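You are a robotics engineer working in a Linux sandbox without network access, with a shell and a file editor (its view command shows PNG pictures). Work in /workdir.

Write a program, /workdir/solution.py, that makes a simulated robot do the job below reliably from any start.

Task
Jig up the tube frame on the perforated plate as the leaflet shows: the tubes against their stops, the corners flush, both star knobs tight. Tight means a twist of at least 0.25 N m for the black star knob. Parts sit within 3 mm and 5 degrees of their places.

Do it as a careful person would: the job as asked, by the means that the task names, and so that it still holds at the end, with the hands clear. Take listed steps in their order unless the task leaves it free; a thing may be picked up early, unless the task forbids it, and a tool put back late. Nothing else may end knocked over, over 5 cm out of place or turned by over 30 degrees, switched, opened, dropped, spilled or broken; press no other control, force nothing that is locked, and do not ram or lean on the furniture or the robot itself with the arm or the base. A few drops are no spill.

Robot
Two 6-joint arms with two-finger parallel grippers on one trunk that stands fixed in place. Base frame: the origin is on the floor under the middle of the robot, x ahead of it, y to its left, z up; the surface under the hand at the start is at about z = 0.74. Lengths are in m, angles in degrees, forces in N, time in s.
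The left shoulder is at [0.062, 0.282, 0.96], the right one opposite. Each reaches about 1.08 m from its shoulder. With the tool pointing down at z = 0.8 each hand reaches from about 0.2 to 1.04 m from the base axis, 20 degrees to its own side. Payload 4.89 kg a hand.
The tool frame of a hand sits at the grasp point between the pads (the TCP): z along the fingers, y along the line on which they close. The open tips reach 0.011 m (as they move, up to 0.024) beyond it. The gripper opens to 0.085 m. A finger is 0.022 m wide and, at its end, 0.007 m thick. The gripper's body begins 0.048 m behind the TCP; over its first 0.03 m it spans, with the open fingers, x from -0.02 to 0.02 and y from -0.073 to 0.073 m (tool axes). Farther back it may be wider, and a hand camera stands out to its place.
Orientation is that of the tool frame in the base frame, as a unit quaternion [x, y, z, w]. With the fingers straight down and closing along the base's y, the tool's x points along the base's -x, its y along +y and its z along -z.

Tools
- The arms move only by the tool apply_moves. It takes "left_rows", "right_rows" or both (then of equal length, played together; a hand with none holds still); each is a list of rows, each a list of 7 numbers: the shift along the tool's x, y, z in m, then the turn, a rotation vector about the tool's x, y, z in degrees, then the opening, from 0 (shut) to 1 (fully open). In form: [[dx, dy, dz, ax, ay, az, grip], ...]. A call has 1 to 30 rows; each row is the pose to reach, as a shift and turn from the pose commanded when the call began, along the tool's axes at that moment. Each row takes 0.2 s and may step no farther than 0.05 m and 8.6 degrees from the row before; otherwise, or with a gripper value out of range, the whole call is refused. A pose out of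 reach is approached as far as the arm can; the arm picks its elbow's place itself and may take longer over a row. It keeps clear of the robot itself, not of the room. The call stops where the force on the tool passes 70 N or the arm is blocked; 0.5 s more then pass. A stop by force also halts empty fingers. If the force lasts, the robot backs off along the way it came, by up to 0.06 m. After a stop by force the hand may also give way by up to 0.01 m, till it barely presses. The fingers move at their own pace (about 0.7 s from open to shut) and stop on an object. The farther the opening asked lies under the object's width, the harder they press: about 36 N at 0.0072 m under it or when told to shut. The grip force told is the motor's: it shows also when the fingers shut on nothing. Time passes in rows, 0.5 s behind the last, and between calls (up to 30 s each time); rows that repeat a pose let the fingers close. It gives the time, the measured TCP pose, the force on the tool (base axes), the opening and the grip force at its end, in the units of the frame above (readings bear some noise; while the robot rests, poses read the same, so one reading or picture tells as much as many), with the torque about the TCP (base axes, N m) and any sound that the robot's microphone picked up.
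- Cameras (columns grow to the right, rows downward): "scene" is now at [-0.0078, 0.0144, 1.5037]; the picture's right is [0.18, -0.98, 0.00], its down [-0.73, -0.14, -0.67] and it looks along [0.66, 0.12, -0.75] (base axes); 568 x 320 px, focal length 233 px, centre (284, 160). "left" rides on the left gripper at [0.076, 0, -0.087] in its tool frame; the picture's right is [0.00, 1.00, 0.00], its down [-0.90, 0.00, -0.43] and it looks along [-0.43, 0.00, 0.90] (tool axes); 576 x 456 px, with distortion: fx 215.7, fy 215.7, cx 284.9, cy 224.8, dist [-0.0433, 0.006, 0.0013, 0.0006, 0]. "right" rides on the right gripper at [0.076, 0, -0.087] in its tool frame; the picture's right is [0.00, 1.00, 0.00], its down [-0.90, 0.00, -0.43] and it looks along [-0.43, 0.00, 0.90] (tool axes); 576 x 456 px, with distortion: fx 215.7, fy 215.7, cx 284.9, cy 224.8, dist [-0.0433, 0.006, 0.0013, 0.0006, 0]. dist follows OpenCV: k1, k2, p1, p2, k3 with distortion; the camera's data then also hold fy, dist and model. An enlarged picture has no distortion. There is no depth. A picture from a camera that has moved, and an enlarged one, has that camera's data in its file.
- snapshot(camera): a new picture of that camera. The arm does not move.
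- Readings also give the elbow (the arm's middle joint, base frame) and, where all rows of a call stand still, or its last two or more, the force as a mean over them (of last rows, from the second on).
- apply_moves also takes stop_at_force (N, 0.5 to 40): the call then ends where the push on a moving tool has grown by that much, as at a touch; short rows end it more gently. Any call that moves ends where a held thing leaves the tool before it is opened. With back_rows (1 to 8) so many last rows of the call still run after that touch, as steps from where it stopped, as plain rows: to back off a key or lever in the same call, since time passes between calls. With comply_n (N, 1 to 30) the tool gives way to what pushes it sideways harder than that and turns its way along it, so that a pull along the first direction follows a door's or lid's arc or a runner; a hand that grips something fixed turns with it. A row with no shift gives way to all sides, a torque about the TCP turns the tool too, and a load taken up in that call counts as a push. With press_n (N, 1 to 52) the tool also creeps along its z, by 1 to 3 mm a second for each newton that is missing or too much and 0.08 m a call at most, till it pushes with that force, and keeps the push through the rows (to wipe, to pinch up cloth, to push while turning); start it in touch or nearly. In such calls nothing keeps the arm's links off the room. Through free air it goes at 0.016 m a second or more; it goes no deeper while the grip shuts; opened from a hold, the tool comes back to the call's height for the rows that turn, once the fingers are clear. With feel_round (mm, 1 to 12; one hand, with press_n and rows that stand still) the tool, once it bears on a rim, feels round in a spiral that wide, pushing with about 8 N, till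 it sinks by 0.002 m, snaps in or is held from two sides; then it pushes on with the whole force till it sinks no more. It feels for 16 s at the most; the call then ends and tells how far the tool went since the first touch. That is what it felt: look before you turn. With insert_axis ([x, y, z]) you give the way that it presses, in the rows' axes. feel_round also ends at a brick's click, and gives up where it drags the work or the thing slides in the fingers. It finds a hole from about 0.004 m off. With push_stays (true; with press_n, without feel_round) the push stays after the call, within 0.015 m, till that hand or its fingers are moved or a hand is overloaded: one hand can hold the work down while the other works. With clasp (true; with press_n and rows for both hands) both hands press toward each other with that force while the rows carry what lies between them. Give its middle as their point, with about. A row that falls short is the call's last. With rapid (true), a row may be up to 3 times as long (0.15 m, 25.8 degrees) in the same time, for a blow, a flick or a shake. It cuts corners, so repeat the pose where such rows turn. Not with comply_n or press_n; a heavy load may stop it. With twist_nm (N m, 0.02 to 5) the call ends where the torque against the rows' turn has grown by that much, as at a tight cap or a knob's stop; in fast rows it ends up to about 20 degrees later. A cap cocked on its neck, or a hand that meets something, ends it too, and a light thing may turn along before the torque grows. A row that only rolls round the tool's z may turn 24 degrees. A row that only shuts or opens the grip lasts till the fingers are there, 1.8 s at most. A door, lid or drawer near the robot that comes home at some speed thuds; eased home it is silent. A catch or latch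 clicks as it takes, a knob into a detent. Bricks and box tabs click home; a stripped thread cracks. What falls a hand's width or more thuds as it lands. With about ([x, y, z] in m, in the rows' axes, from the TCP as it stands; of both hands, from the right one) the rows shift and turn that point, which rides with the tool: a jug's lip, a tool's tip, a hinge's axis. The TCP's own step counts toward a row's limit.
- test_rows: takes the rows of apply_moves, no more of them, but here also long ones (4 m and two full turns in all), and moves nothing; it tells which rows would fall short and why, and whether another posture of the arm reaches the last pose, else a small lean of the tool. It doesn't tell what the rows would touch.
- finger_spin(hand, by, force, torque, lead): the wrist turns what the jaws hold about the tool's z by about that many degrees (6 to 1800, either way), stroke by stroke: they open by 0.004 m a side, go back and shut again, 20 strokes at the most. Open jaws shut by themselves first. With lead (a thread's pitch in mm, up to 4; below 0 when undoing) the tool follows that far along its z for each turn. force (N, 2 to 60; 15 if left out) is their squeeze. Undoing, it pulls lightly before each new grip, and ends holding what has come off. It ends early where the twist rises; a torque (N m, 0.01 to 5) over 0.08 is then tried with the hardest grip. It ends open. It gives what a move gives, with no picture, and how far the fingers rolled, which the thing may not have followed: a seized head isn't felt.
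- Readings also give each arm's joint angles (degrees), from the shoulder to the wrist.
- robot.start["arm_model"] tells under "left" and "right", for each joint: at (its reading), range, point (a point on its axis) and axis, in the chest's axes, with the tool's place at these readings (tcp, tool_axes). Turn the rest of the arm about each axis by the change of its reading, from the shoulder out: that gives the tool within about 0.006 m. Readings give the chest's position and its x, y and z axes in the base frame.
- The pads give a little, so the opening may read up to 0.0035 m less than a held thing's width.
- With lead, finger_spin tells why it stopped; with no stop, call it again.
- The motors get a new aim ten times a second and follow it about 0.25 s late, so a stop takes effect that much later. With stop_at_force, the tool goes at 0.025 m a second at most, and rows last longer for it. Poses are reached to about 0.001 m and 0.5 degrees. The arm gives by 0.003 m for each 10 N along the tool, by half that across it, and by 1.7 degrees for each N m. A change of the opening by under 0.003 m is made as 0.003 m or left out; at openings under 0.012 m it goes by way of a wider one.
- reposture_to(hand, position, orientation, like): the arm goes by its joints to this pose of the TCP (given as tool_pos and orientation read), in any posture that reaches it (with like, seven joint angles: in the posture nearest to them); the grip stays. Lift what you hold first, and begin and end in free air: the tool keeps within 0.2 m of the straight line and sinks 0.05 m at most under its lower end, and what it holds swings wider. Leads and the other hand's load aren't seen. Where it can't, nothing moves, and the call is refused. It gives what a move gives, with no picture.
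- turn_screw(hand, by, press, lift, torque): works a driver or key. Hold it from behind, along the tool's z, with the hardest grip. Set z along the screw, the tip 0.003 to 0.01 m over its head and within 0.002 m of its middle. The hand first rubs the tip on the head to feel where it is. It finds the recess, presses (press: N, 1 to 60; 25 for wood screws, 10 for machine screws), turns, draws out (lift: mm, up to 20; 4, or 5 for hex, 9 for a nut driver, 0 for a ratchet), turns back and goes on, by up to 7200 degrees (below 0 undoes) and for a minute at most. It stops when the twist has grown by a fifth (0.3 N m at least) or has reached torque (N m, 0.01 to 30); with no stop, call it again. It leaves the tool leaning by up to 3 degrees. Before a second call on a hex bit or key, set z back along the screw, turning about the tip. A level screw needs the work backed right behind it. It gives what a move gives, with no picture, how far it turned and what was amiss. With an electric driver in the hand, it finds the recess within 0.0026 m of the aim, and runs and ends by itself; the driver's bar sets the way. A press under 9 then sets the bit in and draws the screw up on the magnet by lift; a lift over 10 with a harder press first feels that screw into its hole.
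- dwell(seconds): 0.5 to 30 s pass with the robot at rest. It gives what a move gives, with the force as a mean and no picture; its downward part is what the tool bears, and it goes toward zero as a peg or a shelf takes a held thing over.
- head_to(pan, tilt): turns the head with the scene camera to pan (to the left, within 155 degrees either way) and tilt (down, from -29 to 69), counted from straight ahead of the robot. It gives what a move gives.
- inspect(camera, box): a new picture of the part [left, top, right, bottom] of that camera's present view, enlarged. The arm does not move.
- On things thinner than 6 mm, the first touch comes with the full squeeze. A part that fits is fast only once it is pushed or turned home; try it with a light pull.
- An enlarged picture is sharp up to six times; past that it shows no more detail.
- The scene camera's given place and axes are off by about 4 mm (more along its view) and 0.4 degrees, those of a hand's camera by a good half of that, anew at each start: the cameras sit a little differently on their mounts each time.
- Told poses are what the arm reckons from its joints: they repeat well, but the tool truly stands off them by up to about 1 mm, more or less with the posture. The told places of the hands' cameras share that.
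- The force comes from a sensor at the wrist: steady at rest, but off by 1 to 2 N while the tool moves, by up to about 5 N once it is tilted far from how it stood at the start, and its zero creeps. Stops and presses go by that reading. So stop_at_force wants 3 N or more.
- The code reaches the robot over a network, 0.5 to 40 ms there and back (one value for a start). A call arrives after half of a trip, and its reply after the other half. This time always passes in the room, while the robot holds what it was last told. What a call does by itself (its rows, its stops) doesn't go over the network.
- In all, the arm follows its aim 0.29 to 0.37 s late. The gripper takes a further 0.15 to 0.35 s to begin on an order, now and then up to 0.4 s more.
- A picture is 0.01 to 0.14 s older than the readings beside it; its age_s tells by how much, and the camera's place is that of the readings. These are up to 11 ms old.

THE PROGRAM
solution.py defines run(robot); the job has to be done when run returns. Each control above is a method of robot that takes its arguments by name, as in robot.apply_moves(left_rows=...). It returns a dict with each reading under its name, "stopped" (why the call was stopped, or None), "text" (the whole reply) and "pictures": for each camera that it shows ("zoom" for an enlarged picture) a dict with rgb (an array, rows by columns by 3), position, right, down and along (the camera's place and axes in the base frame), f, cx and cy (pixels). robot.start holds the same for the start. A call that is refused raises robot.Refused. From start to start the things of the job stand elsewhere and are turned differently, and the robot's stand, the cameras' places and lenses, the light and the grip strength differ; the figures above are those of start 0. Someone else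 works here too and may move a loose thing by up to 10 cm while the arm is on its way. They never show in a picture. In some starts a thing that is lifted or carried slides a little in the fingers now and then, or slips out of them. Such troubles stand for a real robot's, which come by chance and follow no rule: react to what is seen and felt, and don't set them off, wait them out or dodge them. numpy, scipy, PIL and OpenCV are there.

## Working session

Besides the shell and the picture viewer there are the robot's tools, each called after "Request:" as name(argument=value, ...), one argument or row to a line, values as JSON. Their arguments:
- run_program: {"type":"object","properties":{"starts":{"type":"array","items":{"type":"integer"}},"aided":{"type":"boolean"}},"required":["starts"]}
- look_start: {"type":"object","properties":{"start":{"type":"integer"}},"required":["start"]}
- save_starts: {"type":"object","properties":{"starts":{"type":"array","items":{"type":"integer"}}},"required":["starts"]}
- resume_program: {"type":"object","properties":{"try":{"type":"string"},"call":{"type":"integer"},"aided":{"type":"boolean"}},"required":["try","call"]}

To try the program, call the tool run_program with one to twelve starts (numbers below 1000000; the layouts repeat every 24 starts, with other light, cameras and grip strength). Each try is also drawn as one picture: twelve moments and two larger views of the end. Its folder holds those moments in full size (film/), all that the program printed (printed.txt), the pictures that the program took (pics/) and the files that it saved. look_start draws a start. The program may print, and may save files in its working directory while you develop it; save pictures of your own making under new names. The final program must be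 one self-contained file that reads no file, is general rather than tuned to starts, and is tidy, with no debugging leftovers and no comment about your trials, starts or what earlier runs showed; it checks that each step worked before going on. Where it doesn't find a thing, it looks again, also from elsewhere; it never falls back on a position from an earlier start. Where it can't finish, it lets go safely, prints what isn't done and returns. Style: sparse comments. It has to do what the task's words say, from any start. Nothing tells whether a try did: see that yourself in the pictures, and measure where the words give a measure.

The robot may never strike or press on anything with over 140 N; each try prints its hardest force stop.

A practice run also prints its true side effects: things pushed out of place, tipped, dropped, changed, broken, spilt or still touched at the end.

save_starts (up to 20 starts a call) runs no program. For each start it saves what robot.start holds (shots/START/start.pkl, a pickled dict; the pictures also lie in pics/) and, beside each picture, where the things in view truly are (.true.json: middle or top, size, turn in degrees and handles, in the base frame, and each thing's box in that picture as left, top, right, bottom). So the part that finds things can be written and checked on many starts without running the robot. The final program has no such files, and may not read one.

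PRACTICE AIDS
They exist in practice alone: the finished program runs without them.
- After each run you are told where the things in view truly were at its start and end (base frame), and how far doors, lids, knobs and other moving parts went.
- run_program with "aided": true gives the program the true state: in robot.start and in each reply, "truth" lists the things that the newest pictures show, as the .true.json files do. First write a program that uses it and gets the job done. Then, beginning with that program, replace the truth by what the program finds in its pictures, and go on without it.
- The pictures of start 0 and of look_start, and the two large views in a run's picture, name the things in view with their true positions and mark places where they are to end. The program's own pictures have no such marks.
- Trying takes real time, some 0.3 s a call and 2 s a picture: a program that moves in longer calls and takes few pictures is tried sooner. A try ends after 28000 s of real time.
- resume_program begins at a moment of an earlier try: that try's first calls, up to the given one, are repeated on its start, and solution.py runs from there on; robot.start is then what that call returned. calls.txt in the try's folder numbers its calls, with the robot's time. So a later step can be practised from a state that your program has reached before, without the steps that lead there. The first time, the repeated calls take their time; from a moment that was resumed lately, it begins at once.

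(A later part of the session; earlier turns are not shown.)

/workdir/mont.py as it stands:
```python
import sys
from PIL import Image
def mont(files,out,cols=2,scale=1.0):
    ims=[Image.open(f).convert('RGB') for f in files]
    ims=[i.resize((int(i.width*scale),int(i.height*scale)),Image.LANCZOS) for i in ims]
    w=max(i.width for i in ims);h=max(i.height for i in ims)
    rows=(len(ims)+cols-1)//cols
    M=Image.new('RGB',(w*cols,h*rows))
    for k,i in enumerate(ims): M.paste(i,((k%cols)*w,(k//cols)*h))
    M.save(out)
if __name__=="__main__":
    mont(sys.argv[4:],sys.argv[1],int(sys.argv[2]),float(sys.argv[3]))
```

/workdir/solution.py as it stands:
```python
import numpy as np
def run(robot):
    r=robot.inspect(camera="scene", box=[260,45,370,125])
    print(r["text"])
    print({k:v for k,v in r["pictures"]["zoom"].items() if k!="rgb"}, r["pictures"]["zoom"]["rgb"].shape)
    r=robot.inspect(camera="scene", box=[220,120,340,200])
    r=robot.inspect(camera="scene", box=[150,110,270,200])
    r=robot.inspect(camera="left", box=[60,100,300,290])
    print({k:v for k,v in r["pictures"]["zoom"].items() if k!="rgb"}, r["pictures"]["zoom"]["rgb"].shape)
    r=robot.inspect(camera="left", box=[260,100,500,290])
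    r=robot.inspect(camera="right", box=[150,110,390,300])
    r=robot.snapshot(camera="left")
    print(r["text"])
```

View /workdir/v/a.png

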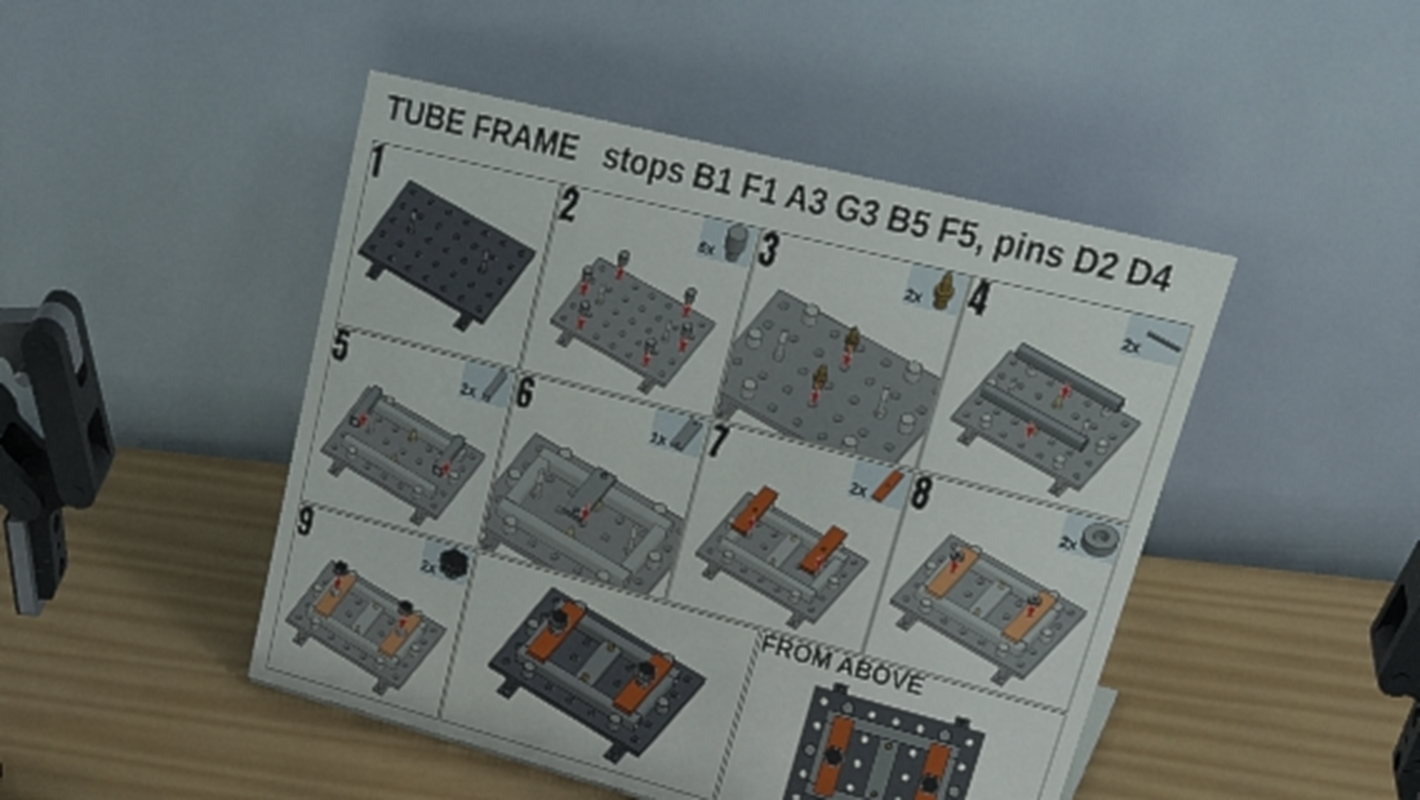

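View /workdir/v/b.png

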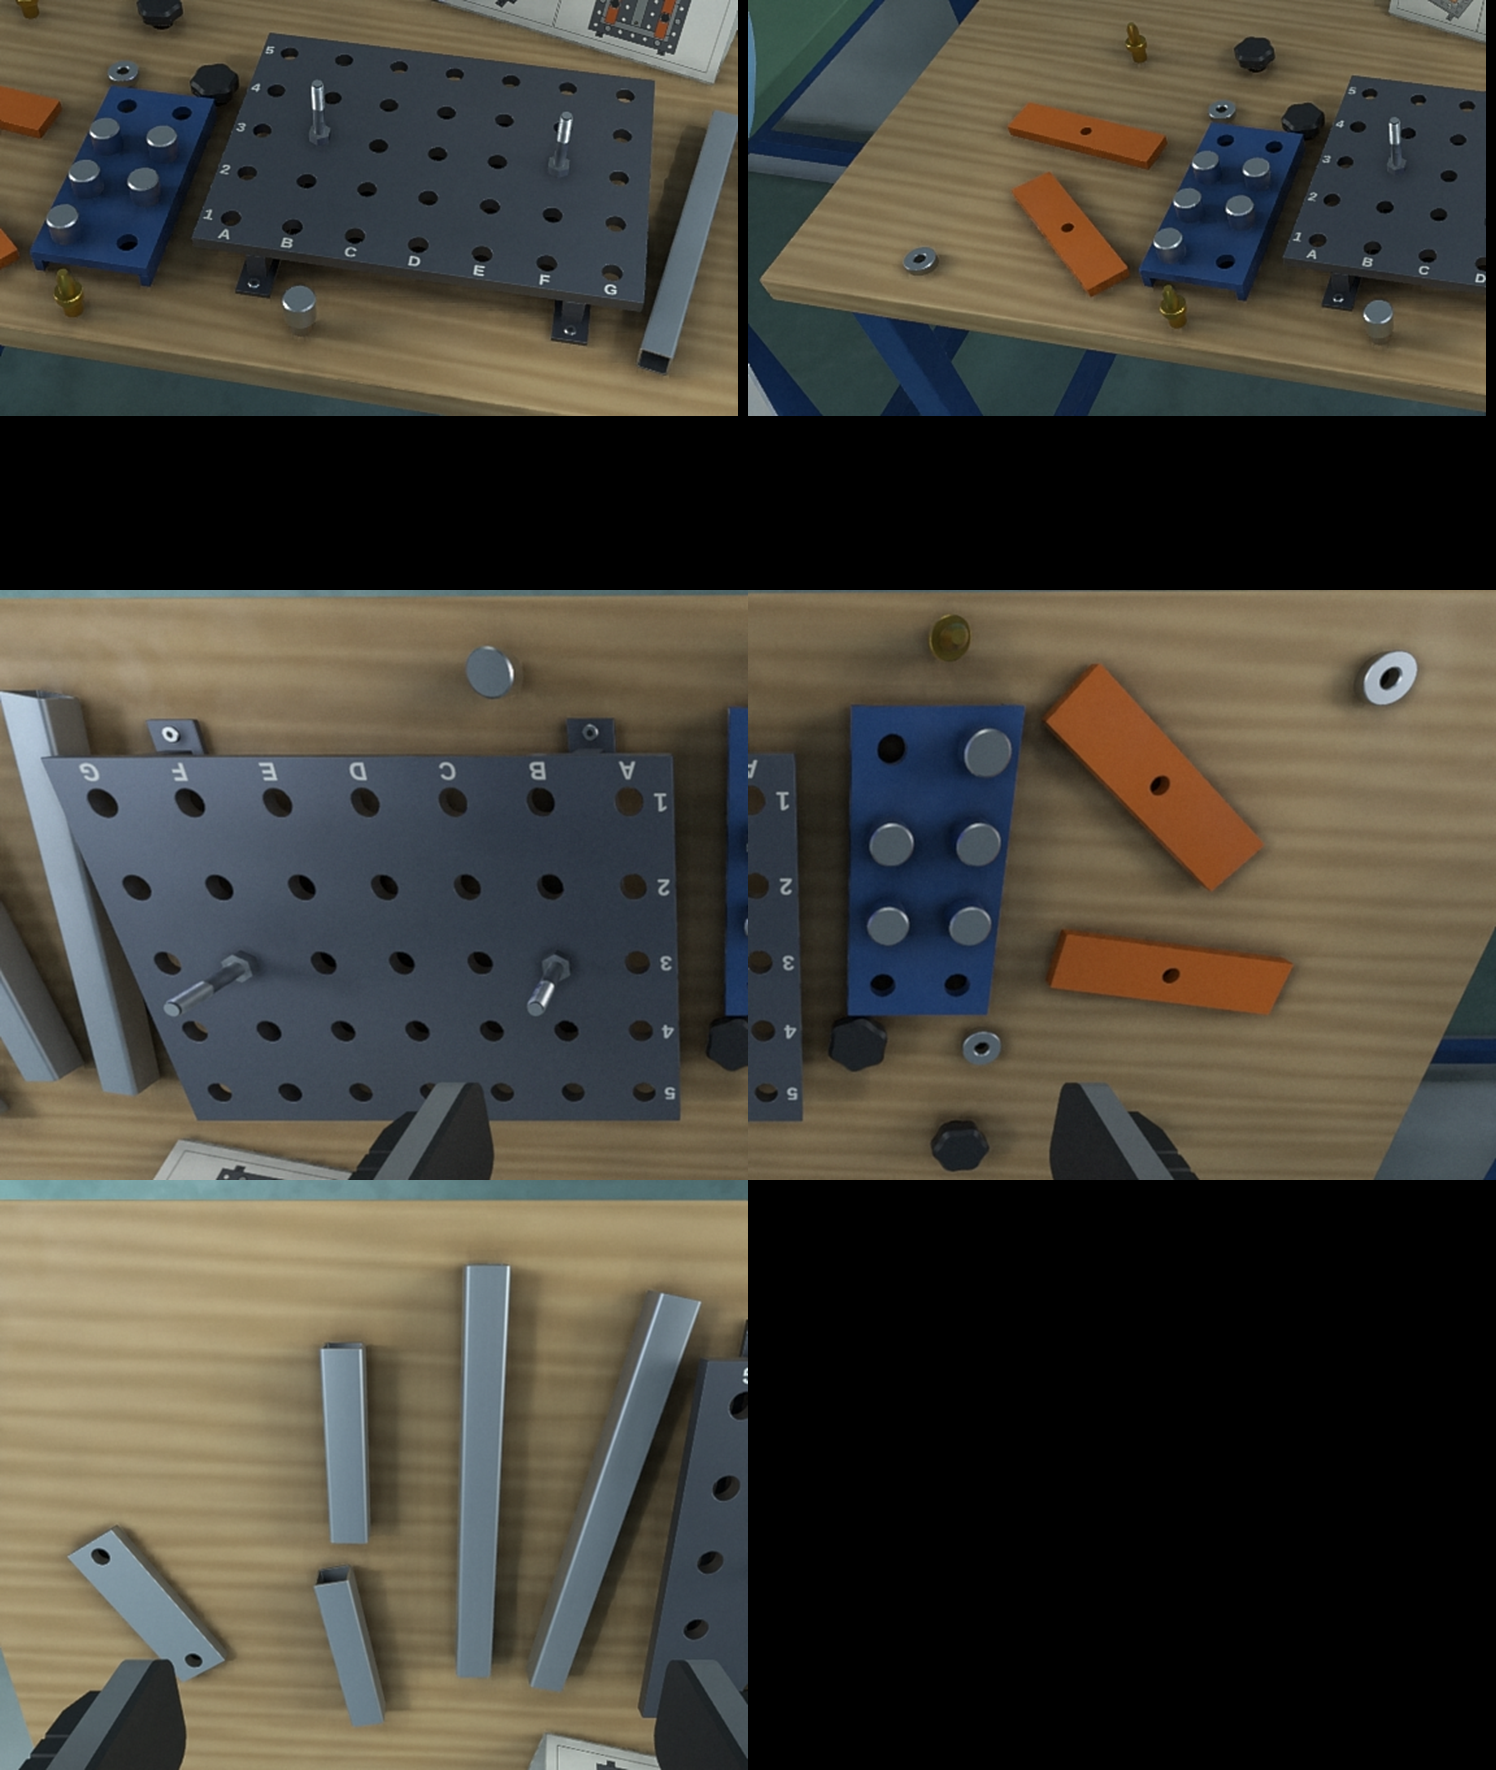

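```bash
cd /workdir; python3 - <<'EOF'
from PIL import Image
import pickle,json
ims=[]
M=Image.new('RGB',(3*600,4*330))
for s in range(12):
    d=pickle.load(open(f'shots/{s}/start.pkl','rb'))
    im=Image.fromarray(d['pictures']['scene']['rgb']).crop((100,40,500,260)).resize((600,330),Image.LANCZOS)
    M.paste(im,((s%3)*600,(s//3)*330))
    print(s,d['left_tool_pos'],d['right_tool_pos'],d['text'].split('\n')[-1],d['pictures']['scene']['position'],d['pictures']['scene']['f'],d['pictures']['left']['f'])
M.save('v/a.png')
for s in range(12):
    th={}
    for c in ['scene','left','right']:
        for t in json.load(open(f'shots/{s}/pics/000_{c}.true.json'))['things']:
            th[(t['name'],tuple(t['centre']))]=t
    print(s,'; '.join(f"{k[0].split()[0][:3]}{k[0].split()[-1][:3]} {k[1][0]:.2f},{k[1][1]:.2f},{k[1][2]:.3f},{t['yaw']:.0f}"+(f" tilt{t['tilt']}" if t['tilt'] else '') for k,t in sorted(th.items())))
print({(t['name'],tuple(t['size'])) for s in range(12) for c in ['scene','left','right'] for t in json.load(open(f'shots/{s}/pics/000_{c}.true.json'))['things']})
EOF
```

```text
0 [0.6077, 0.294, 1.0624] [0.5809, -0.2323, 1.0656] head pan, tilt: [10.5, 48.2] [-0.0078  0.0144  1.5037] 233.2 215.7
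1 [0.6095, 0.0901, 1.0643] [0.4995, -0.3257, 1.0957] head pan, tilt: [-5.9, 44.8] [-0.0041 -0.0085  1.5085] 263.7 215.7
2 [0.624, 0.2288, 1.097] [0.5229, -0.357, 1.1274] head pan, tilt: [-1.5, 47.6] [-0.0061 -0.0022  1.5044] 224.2 215.7
3 [0.5839, 0.1474, 1.0652] [0.5698, -0.3753, 1.0259] head pan, tilt: [-6.3, 46.8] [-0.0058 -0.0088  1.5056] 192.5 215.7
4 [0.5631, 0.2182, 1.1044] [0.5731, -0.3685, 1.0957] head pan, tilt: [-0.5, 51.0] [-9.2000e-03 -6.0000e-04  1.4999e+00] 234.5 215.7
5 [0.595, 0.2545, 1.0961] [0.5435, -0.1395, 1.1264] head pan, tilt: [4.2, 44.7] [-0.0038  0.006   1.5085] 264.1 215.7
6 [0.6786, 0.3174, 1.0359] [0.6668, -0.2864, 1.0534] head pan, tilt: [8.5, 45.9] [-0.0055  0.0119  1.5069] 248.2 215.7
7 [0.6317, 0.2357, 1.1113] [0.5753, -0.2744, 1.05] head pan, tilt: [-0.5, 47.9] [-6.400e-03 -7.000e-04  1.504e+00] 234.5 215.7
8 [0.5678, 0.1765, 1.0276] [0.5498, -0.2697, 1.0387] head pan, tilt: [1.9, 45.2] [-0.004   0.0026  1.5079] 203.6 215.7
9 [0.5581, 0.2426, 1.111] [0.6243, -0.2467, 1.1137] head pan, tilt: [3.5, 48.6] [-0.007   0.0048  1.5031] 202.7 215.7
10 [0.5373, 0.1596, 1.0527] [0.557, -0.3535, 1.0904] head pan, tilt: [3.6, 46.6] [-0.0054  0.005   1.5059] 204.9 215.7
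11 [0.5318, 0.1767, 1.0534] [0.5383, -0.3106, 1.1026] head pan, tilt: [1.1, 49.3] [-7.6000e-03  1.5000e-03  1.5021e+00] 256.1 215.7
0 brapin 0.51,0.36,0.764,111; dripla 0.75,-0.43,0.745,121; lontub 0.66,-0.20,0.752,0; lontub 0.67,-0.12,0.752,-11; orabar 0.59,0.49,0.746,140; orabar 0.72,0.53,0.746,-8; shotub 0.63,-0.28,0.752,-1; shotub 0.78,-0.28,0.752,10; silsto 0.53,0.18,0.760,-149; silsto 0.57,0.38,0.766,-90; silsto 0.62,0.33,0.766,-90; silsto 0.62,0.38,0.766,-90; silsto 0.67,0.33,0.766,-90; silsto 0.67,0.38,0.766,-90; thrrin 0.53,0.61,0.744,-15; thrrin 0.78,0.41,0.744,159
1 brapin 0.94,-0.05,0.764,89; brapin 1.01,0.14,0.764,-10; lontub 0.76,-0.27,0.752,4; lontub 0.77,-0.33,0.752,1; orabar 0.78,0.44,0.746,134; orabar 0.81,0.30,0.746,92; shotub 0.70,-0.40,0.752,-5; shotub 0.94,-0.49,0.752,-174; silsto 0.67,0.18,0.766,-90; silsto 0.67,0.23,0.766,-90; silsto 0.72,0.18,0.766,-90; silsto 0.72,0.23,0.766,-90; silsto 0.77,0.23,0.766,-90; silsto 0.80,0.14,0.760,101 tilt1; thrrin 0.62,0.15,0.744,-52; thrrin 0.97,0.40,0.744,-82
2 brapin 0.75,0.52,0.764,73; brapin 0.85,-0.03,0.764,-113; lontub 0.69,-0.20,0.752,8; lontub 0.71,-0.28,0.752,1; orabar 0.59,0.34,0.746,99; orabar 0.62,0.41,0.746,-89; shotub 0.62,-0.36,0.752,-138; shotub 0.90,-0.35,0.752,-26; silsto 0.53,0.20,0.760,138; silsto 0.57,0.28,0.766,-90; silsto 0.62,0.23,0.766,-90; silsto 0.62,0.28,0.766,-90; silsto 0.67,0.23,0.766,-90; silsto 0.67,0.28,0.766,-90; thrrin 0.57,0.49,0.744,-124; thrrin 0.75,0.41,0.744,-148
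3 brapin 0.58,0.10,0.764,-47; brapin 0.60,-0.10,0.764,16; lontub 0.69,-0.36,0.752,12; lontub 0.71,-0.26,0.752,10; orabar 0.71,0.42,0.746,105; orabar 0.84,0.51,0.746,-99; shotub 0.69,-0.46,0.752,-23; shotub 0.88,-0.45,0.752,3; silsto 0.62,0.18,0.766,-90; silsto 0.67,0.18,0.766,-90; silsto 0.67,0.23,0.766,-90; silsto 0.72,0.18,0.766,-90; silsto 0.74,0.33,0.760,-97; silsto 0.81,0.25,0.760,-128; thrrin 0.63,0.30,0.744,142; thrrin 0.90,0.21,0.744,-72
4 brapin 0.52,0.51,0.764,19; brapin 0.79,0.27,0.764,-163; lontub 0.55,-0.20,0.752,-11; lontub 0.58,-0.28,0.752,2; orabar 0.49,0.42,0.746,-92; orabar 0.53,0.36,0.746,-90; shotub 0.48,-0.37,0.752,134; shotub 0.85,-0.35,0.752,141; silsto 0.40,0.21,0.752,92 tilt90; silsto 0.42,0.30,0.760,64; silsto 0.52,0.23,0.766,-90; silsto 0.52,0.28,0.766,-90; silsto 0.57,0.23,0.766,-90; silsto 0.57,0.28,0.766,-90; thrrin 0.59,0.53,0.744,41; thrrin 0.78,0.38,0.744,162
5 brapin 0.65,0.60,0.764,-133; brapin 1.02,0.39,0.764,163; lontub 0.75,-0.10,0.752,-1; lontub 0.88,-0.16,0.752,0; orabar 0.73,0.51,0.746,-87; orabar 0.92,0.58,0.746,-14; shotub 0.69,-0.28,0.752,135; shotub 0.88,-0.24,0.752,-34; silsto 0.62,0.47,0.760,-70; silsto 0.67,0.33,0.766,-90; silsto 0.72,0.33,0.766,-90; silsto 0.72,0.38,0.766,-90; silsto 0.77,0.33,0.766,-90; silsto 0.89,0.39,0.760,4; thrrin 0.73,0.60,0.744,-46; thrrin 0.83,0.59,0.744,107
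6 brapin 0.59,0.02,0.764,-44; brapin 0.80,0.29,0.764,54; lontub 0.77,-0.10,0.752,8; lontub 0.79,-0.19,0.752,-7; orabar 0.66,0.47,0.746,88; orabar 0.66,0.61,0.746,-163; shotub 0.64,-0.25,0.752,1; shotub 0.88,-0.27,0.752,12; silsto 0.58,0.40,0.760,-130; silsto 0.62,0.33,0.766,-90; silsto 0.66,0.29,0.760,-39; silsto 0.67,0.38,0.766,-90; silsto 0.72,0.33,0.766,-90; silsto 0.78,0.42,0.760,53; thrrin 0.77,0.54,0.744,-31; thrrin 0.87,0.54,0.744,92
7 brapin 0.49,-0.08,0.764,83; brapin 0.50,0.17,0.764,160; lontub 0.62,-0.29,0.752,-8; lontub 0.68,-0.20,0.752,10; orabar 0.56,0.39,0.746,-91; orabar 0.58,0.53,0.746,17; shotub 0.52,-0.44,0.752,57; shotub 0.90,-0.29,0.752,-115; silsto 0.47,0.23,0.760,-94; silsto 0.47,0.05,0.760,8; silsto 0.57,0.23,0.766,-90; silsto 0.57,0.28,0.766,-90; silsto 0.62,0.23,0.766,-90; silsto 0.62,0.28,0.766,-90; thrrin 0.85,0.50,0.744,-107; thrrin 0.87,0.31,0.744,17
8 brapin 0.85,0.23,0.764,-162; brapin 0.93,0.41,0.764,131; lontub 0.76,-0.21,0.752,12; lontub 0.88,-0.30,0.752,-1; orabar 0.75,0.43,0.746,-91; orabar 0.79,0.37,0.746,-90; shotub 0.72,-0.38,0.752,-14; shotub 0.95,-0.36,0.752,18; silsto 0.62,0.10,0.752,-63 tilt90; silsto 0.67,0.28,0.766,-90; silsto 0.72,0.23,0.766,-90; silsto 0.72,0.28,0.766,-90; silsto 0.77,0.23,0.766,-90; silsto 0.77,0.28,0.766,-90; thrrin 0.67,0.52,0.744,-17; thrrin 0.98,0.51,0.744,-57
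9 brapin 0.61,0.54,0.764,-168; brapin 0.73,0.43,0.764,-127; lontub 0.70,-0.15,0.752,8; lontub 0.76,-0.23,0.752,1; orabar 0.61,0.43,0.746,78; orabar 0.87,0.57,0.746,146; shotub 0.68,-0.33,0.752,3; shotub 0.85,-0.31,0.752,-47; silsto 0.51,0.30,0.760,105; silsto 0.57,0.28,0.766,-90; silsto 0.62,0.33,0.766,-90; silsto 0.62,0.24,0.760,-155; silsto 0.67,0.28,0.766,-90; silsto 0.67,0.33,0.766,-90; thrrin 0.67,0.57,0.744,81; thrrin 0.83,0.45,0.744,-88
10 brapin 0.53,-0.04,0.764,-127; brapin 0.54,0.43,0.764,-178; lontub 0.70,-0.22,0.752,-2; lontub 0.71,-0.29,0.752,-2; orabar 0.63,0.35,0.746,-91; orabar 0.77,0.54,0.746,-140; shotub 0.66,-0.37,0.752,-8; shotub 0.93,-0.39,0.752,173; silsto 0.51,0.29,0.752,-87 tilt90; silsto 0.57,0.23,0.766,-90; silsto 0.62,0.23,0.766,-90; silsto 0.62,0.28,0.766,-90; silsto 0.67,0.28,0.766,-90; silsto 0.70,0.19,0.760,165; thrrin 0.66,0.43,0.744,-154; thrrin 0.78,0.34,0.744,-84
11 brapin 0.52,0.41,0.764,73; brapin 0.55,0.07,0.764,-37; lontub 0.65,-0.29,0.752,-3; lontub 0.72,-0.20,0.752,8; orabar 0.64,0.35,0.746,-93; orabar 0.64,0.44,0.746,-90; shotub 0.59,-0.36,0.752,3; shotub 0.83,-0.41,0.752,118; silsto 0.53,0.24,0.760,-145; silsto 0.57,0.28,0.766,-90; silsto 0.62,0.23,0.766,-90; silsto 0.62,0.28,0.766,-90; silsto 0.67,0.23,0.766,-90; silsto 0.67,0.28,0.766,-90; thrrin 0.58,0.55,0.744,125; thrrin 0.99,0.24,0.744,180
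{('thrust ring', (0.027, 0.027, 0.009)), ('drilled cross plate', (0.04, 0.123, 0.01)), ('short square tube', (0.123, 0.025, 0.025)), ('orange clamp bar', (0.04, 0.16, 0.012)), ('brass locating pin', (0.022, 0.022, 0.048)), ('long square tube', (0.274, 0.025, 0.025)), ('silver stop', (0.025, 0.025, 0.04))}
```

View /workdir/v/a.png

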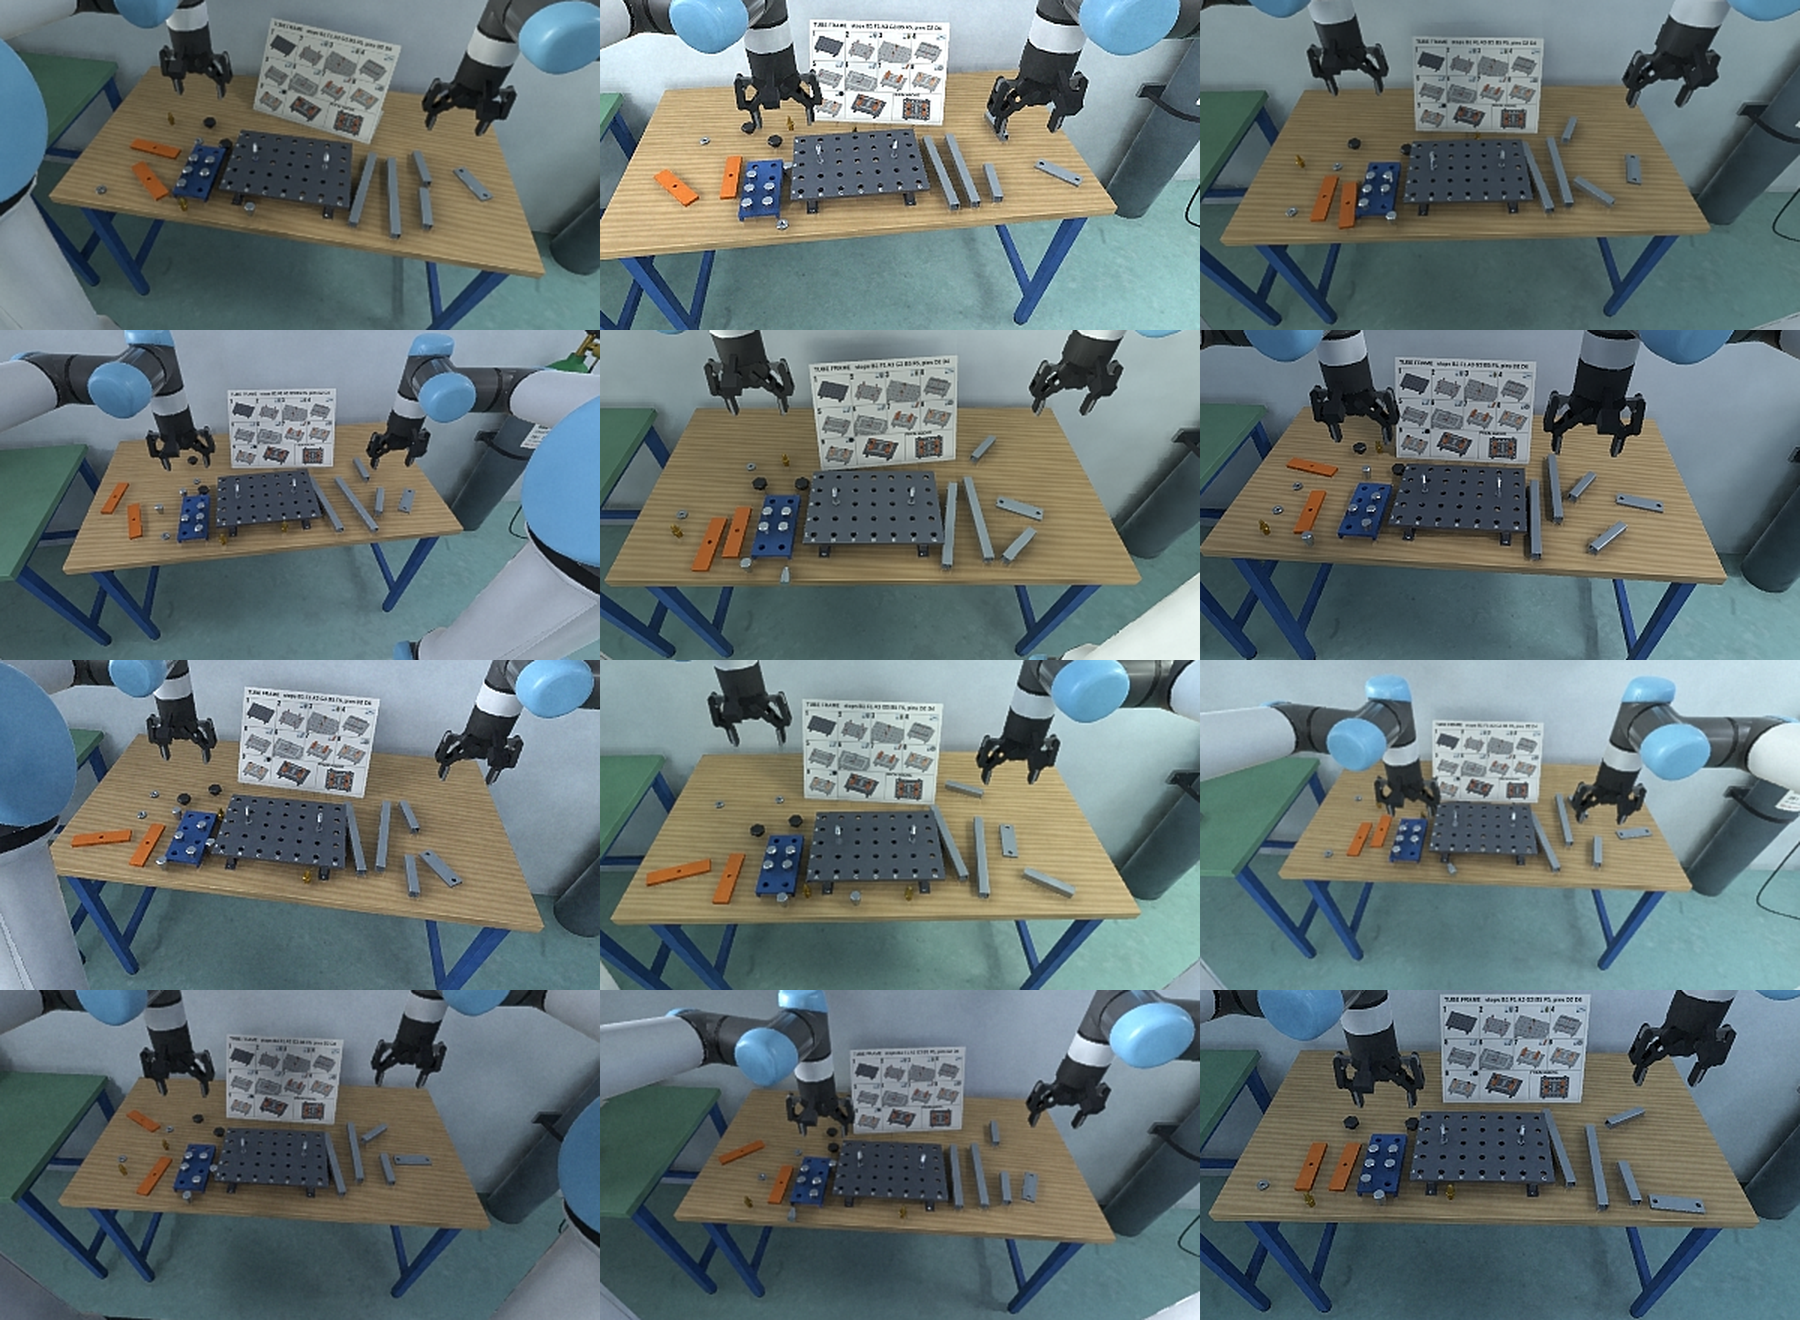

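```bash
cd /workdir; cat > lib0.py <<'EOF'
import numpy as np, pickle, time
from scipy.spatial.transform import Rotation as Rot
DOWN=np.array([[-1.,0,0],[0,1,0],[0,0,-1]])
def Rz(d): return Rot.from_euler('z',d,degrees=True).as_matrix()
def Ry(d): return Rot.from_euler('y',d,degrees=True).as_matrix()
def Rx(d): return Rot.from_euler('x',d,degrees=True).as_matrix()
class Arm:
    def __init__(s,robot,side):
        s.r=robot;s.side=side;s.read(robot.start);s.cp=s.p.copy();s.cR=s.R.copy();s.g=1.0
    def read(s,r):
        s.last=r;s.p=np.array(r[s.side+'_tool_pos']);s.R=Rot.from_quat(r[s.side+'_orientation']).as_matrix()
        s.F=np.array(r[s.side+'_force']);s.w=r[s.side+'_gripper_width']
    def go(s,p=None,R=None,g=None,step=0.04,astep=8,hold=0,**kw):
        p=s.cp if p is None else np.array(p,float);R=s.cR if R is None else R
        if g is not None:s.g=g
        while True:
            d=s.cR.T@(p-s.cp);a=Rot.from_matrix(s.cR.T@R).as_rotvec(degrees=True)
            n=max(1,int(np.ceil(max(np.linalg.norm(d)/step,np.linalg.norm(a)/astep))))
            m=min(n,30-hold)
            rows=[[*(d*k/n),*(a*k/n),s.g] for k in range(1,m+1)]
            rows=[[float(x) for x in r] for r in rows+[rows[-1]]*hold]
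            t=time.time()
            r=s.r.apply_moves(**{s.side+'_rows':rows},**kw)
            s.read(r)
            if r['stopped']:
                s.cp=s.p.copy();s.cR=s.R.copy()
            else:
                s.cp=s.cp+s.cR@d*m/n;s.cR=s.cR@Rot.from_rotvec(a*m/n,degrees=True).as_matrix()
            print(s.side,'t',r['t'],'p',s.p,'err',np.round((s.p-s.cp)*1e3,1),np.round(Rot.from_matrix(s.R@s.cR.T).as_rotvec(degrees=True),2),'F',s.F,'w',s.w,r[s.side+'_finger_force'],'stop',r['stopped'],list(r['pictures']),'real %.2f'%(time.time()-t))
            if r['stopped'] or m==n:return r
    def zoom(s,pt,half):
        cam=s.p+s.R@np.array([.076,0,-.087]);A=s.R@np.array([[0,1,0],[-.9025,0,-.4307],[-.4307,0,.9025]]).T
        q=A.T@(np.array(pt)-cam);u=284.9+215.7*q[0]/q[2];v=224.8+215.7*q[1]/q[2]
        h=half*215.7/q[2]
        return s.r.inspect(camera=s.side,box=[int(max(0,u-h*1.26)),int(max(0,v-h)),int(min(576,u+h*1.26)),int(min(456,v+h))])
EOF
cat lib0.py > solution.py; cat >> solution.py <<'EOF'
def run(robot):
    L=Arm(robot,'left');Rr=Arm(robot,'right')
    robot.inspect(camera="scene", box=[285,85,365,130])
    r=L.go([0.66,0.10,0.98],DOWN)
    print(r['text']); print([k for k in r])
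    robot.snapshot(camera='left')
    L.go([0.66,0.10,0.92],DOWN)
    robot.snapshot(camera='left')
    L.go([0.66,0.10,0.92],Rz(90)@DOWN)
    robot.snapshot(camera='left')
    L.go([0.66,0.10,0.92],Rz(0)@DOWN)
    L.go([0.66,0.10,0.92],Rz(-90)@DOWN)
    robot.snapshot(camera='left')
    L.go([0.66,0.10,0.95],DOWN)
    L.go([0.72,0.10,0.95],Ry(-35)@DOWN)
    robot.snapshot(camera='left')
    L.zoom([0.91,0.0,0.78],0.05)
    L.zoom([0.91,0.08,0.78],0.05)
    L.go([0.66,0.35,0.95],DOWN)
    L.go([0.44,0.30,0.86],Ry(-45)@DOWN)
    robot.snapshot(camera='left')
    L.zoom([0.514,0.358,0.764],0.04)
    L.zoom([0.529,0.18,0.764],0.04)
    L.go([0.66,0.45,0.95],DOWN)
    L.go([0.74,0.45,0.86],Ry(-45)@DOWN)
    robot.snapshot(camera='left')
    L.zoom([0.85,0.524,0.764],0.04)
    L.zoom([0.84,0.40,0.755],0.04)
    L.zoom([0.779,0.406,0.745],0.03)
EOF
```

```text
(no output)
```

Request:
run_program(
  starts=[0],
)

```text
start 0: the program ran to its end; ended at 27 s after 26 calls; force stops 0; side effects: none; picture: runs/004_start0/film.png
truly, at the start (base frame, m): silver stop middle [0.57, 0.38, 0.766], turned -90.0 degrees; silver stop middle [0.529, 0.18, 0.76], turned -149.0 degrees; silver stop middle [0.62, 0.38, 0.766], turned -90.0 degrees; silver stop middle [0.62, 0.33, 0.766], turned -90.0 degrees; silver stop middle [0.67, 0.38, 0.766], turned -90.0 degrees; silver stop middle [0.67, 0.33, 0.766], turned -90.0 degrees; brass locating pin middle [0.514, 0.358, 0.764], turned 111.0 degrees; long square tube middle [0.673, -0.115, 0.752], turned -11.0 degrees; short square tube middle [0.628, -0.279, 0.752], turned -1.0 degrees; orange clamp bar middle [0.592, 0.493, 0.746], turned 140.0 degrees; thrust ring middle [0.534, 0.612, 0.744], turned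 -15.0 degrees; long square tube middle [0.66, -0.196, 0.752], turned 0.0 degrees; short square tube middle [0.781, -0.283, 0.752], turned 10.0 degrees; orange clamp bar middle [0.719, 0.529, 0.746], turned -8.0 degrees; thrust ring middle [0.779, 0.406, 0.744], turned 159.0 degrees; drilled cross plate middle [0.75, -0.427, 0.745], turned 121.0 degrees
truly, at the end (base frame, m): silver stop middle [0.57, 0.38, 0.766], turned -90.0 degrees; silver stop middle [0.529, 0.18, 0.76], turned -149.0 degrees; silver stop middle [0.62, 0.38, 0.766], turned -90.0 degrees; silver stop middle [0.62, 0.33, 0.766], turned -90.0 degrees; silver stop middle [0.67, 0.38, 0.766], turned -90.0 degrees; silver stop middle [0.67, 0.33, 0.766], turned -90.0 degrees; brass locating pin middle [0.85, 0.524, 0.764], turned 12.0 degrees; brass locating pin middle [0.514, 0.358, 0.764], turned 111.0 degrees; long square tube middle [0.673, -0.115, 0.752], turned -11.0 degrees; short square tube middle [0.628, -0.279, 0.752], turned -1.0 degrees; orange clamp bar middle [0.592, 0.493, 0.746], turned 140.0 degrees; long square tube middle [0.66, -0.196, 0.752], turned 0.0 degrees; short square tube middle [0.781, -0.283, 0.752], turned 10.0 degrees; orange clamp bar middle [0.719, 0.529, 0.746], turned -8.0 degrees; thrust ring middle [0.779, 0.406, 0.744], turned 159.0 degrees; drilled cross plate middle [0.75, -0.427, 0.745], turned 121.0 degrees
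t_orientation: [0.0, 1.0, 0.0, 0.0]
left_force: [0.4, -0.5, 0.4]
left_wrist_torque: [0.09, 0.06, 0.01]
left_gripper_width: 0.0853
left_finger_force: 0.1
left_joint angles: [16.7, 26.9, 0.0, 80.4, 107.3, 90.0, 16.7]
left_elbow: [0.2421, 0.3578, 1.3392]
right_tool_pos: [0.5809, -0.2321, 1.0656]
right_orientation: [0.0, 1.0, 0.0, 0.0]
right_force: [0.1, -0.4, 0.8]
right_wrist_torque: [0.05, 0.0, -0.01]
right_gripper_width: 0.0853
right_finger_force: 0.1
right_joint angles: [5.8, 7.1, 0.0, 93.8, 100.8, 90.0, 5.9]
right_elbow: [0.1109, -0.4081, 1.3819]
left joints allow a turn about the tool's z of: [190.0, -150.0]
chest position: [-0.0, -0.0001, 0.9599]
chest axes: [[1.0, 0.0, 0.0], [0.0, 1.0, 0.0], [0.0, 0.0, 1.0]]
head pan, tilt: [10.5, 48.2]
['stopped', 'text', 't', 'left_tool_pos', 'left_orientation', 'left_force', 'left_wrist_torque', 'left_gripper_width', 'left_finger_force', 'left_joint angles', 'left_elbow', 'right_tool_pos', 'right_orientation', 'right_force', 'right_wrist_torque', 'right_gripper_width', 'right_finger_force', 'right_joint angles', 'right_elbow', "left joints allow a turn about the tool's z of", 'chest position', 'chest axes', 'head pan, tilt', 'pictures']
left t 3.8 p [0.6601 0.101  0.9199] err [ 0.1  1.  -0.1] [0.   0.11 0.  ] F [-0.1 -0.3 -0.2] w 0.0853 0.1 stop None [] real 0.80
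left t 7.7 p [0.6603 0.1001 0.9194] err [ 0.3  0.1 -0.6] [ 0.08  0.08 -0.16] F [0.2 0.2 0.3] w 0.0853 0.1 stop None [] real 2.52
left t 10.8 p [0.6601 0.1    0.9197] err [ 0.1  0.  -0.3] [0. 0. 0.] F [0.  0.  0.4] w 0.0853 0.1 stop None [] real 1.62
left t 13.8 p [0.6601 0.1007 0.9201] err [0.1 0.7 0.1] [-0.08  0.24 -0.16] F [ 0.8 -0.6 -0.4] w 0.0853 0.1 stop None [] real 1.56
left t 16.8 p [0.6597 0.1004 0.9498] err [-0.3  0.4 -0.2] [ 0.   -0.23  0.  ] F [ 0.5  0.  -0.2] w 0.0853 0.0 stop None [] real 2.95
left t 18.6 p [0.7204 0.1004 0.9501] err [0.4 0.4 0.1] [-0.11  0.09 -0.03] F [ 1.  -0.7  0.5] w 0.0853 0.1 stop None [] real 0.97
left t 20.8 p [0.6593 0.3504 0.95  ] err [-0.7  0.4  0. ] [-0.11  0.11 -0.23] F [ 0.5 -0.1 -0.7] w 0.0853 0.0 stop None [] real 1.65
left t 22.8 p [0.4539 0.3039 0.8661] err [13.9  3.9  6.1] [-0.04  3.16  0.11] F [ 0.6 -0.5  1.3] w 0.0853 0.1 stop None [] real 1.46
left t 25.1 p [0.678  0.4533 0.9449] err [18.   3.3 -5.1] [-0.34  2.98 -0.23] F [-0.2 -0.3 -0.8] w 0.0853 0.1 stop None [] real 1.35
left t 26.9 p [0.7537 0.4535 0.8507] err [13.7  3.5 -9.3] [-0.11  2.91 -0.04] F [ 0.5 -0.7  1.4] w 0.0853 0.0 stop None [] real 1.02
```

```bash
cd /workdir; ls runs/004_start0/pics | grep png | tr '\n' ' '; cat runs/004_start0/calls.txt | tr '\n' ';'; head -5 runs/004_start0/printed.txt; python3 mont.py v/a.png 3 1.0 $(ls runs/004_start0/pics/*.png | grep -v 000_ | head -6);  python3 mont.py v/b.png 3 1.0 $(ls runs/004_start0/pics/*.png | grep -v 000_ | tail -9)
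```

```text
000_left.png 000_right.png 000_scene.png 001_zoom.png 003_left.png 005_left.png 008_left.png 012_left.png 015_left.png 016_zoom.png 017_zoom.png 021_left.png 022_zoom.png 023_zoom.png 027_left.png 028_zoom.png 029_zoom.png 030_zoom.png 1 0.0 s inspect;2 2.8 s apply_moves;3 2.8 s snapshot;4 3.8 s apply_moves;5 3.8 s snapshot;6 7.7 s apply_moves;7 7.7 s snapshot;8 10.8 s apply_moves;9 13.8 s apply_moves;10 13.8 s snapshot;11 16.8 s apply_moves;12 18.6 s apply_moves;13 18.6 s snapshot;14 18.6 s inspect;15 18.6 s inspect;16 20.8 s apply_moves;17 22.8 s apply_moves;18 22.8 s snapshot;19 22.8 s inspect;20 22.9 s inspect;21 25.1 s apply_moves;22 26.9 s apply_moves;23 26.9 s snapshot;24 26.9 s inspect;25 27.0 s inspect;26 27.0 s inspect;left t 2.8 p [0.6598 0.1003 0.9805] err [-0.2  0.3  0.5] [0. 0. 0.] F [ 0.4 -0.5  0.4] w 0.0853 0.1 stop None [] real 1.88
t: 2.8
left_tool_pos: [0.6598, 0.1003, 0.9805]
left_orientation: [0.0, 1.0, 0.0, 0.0]
left_force: [0.4, -0.5, 0.4]
```

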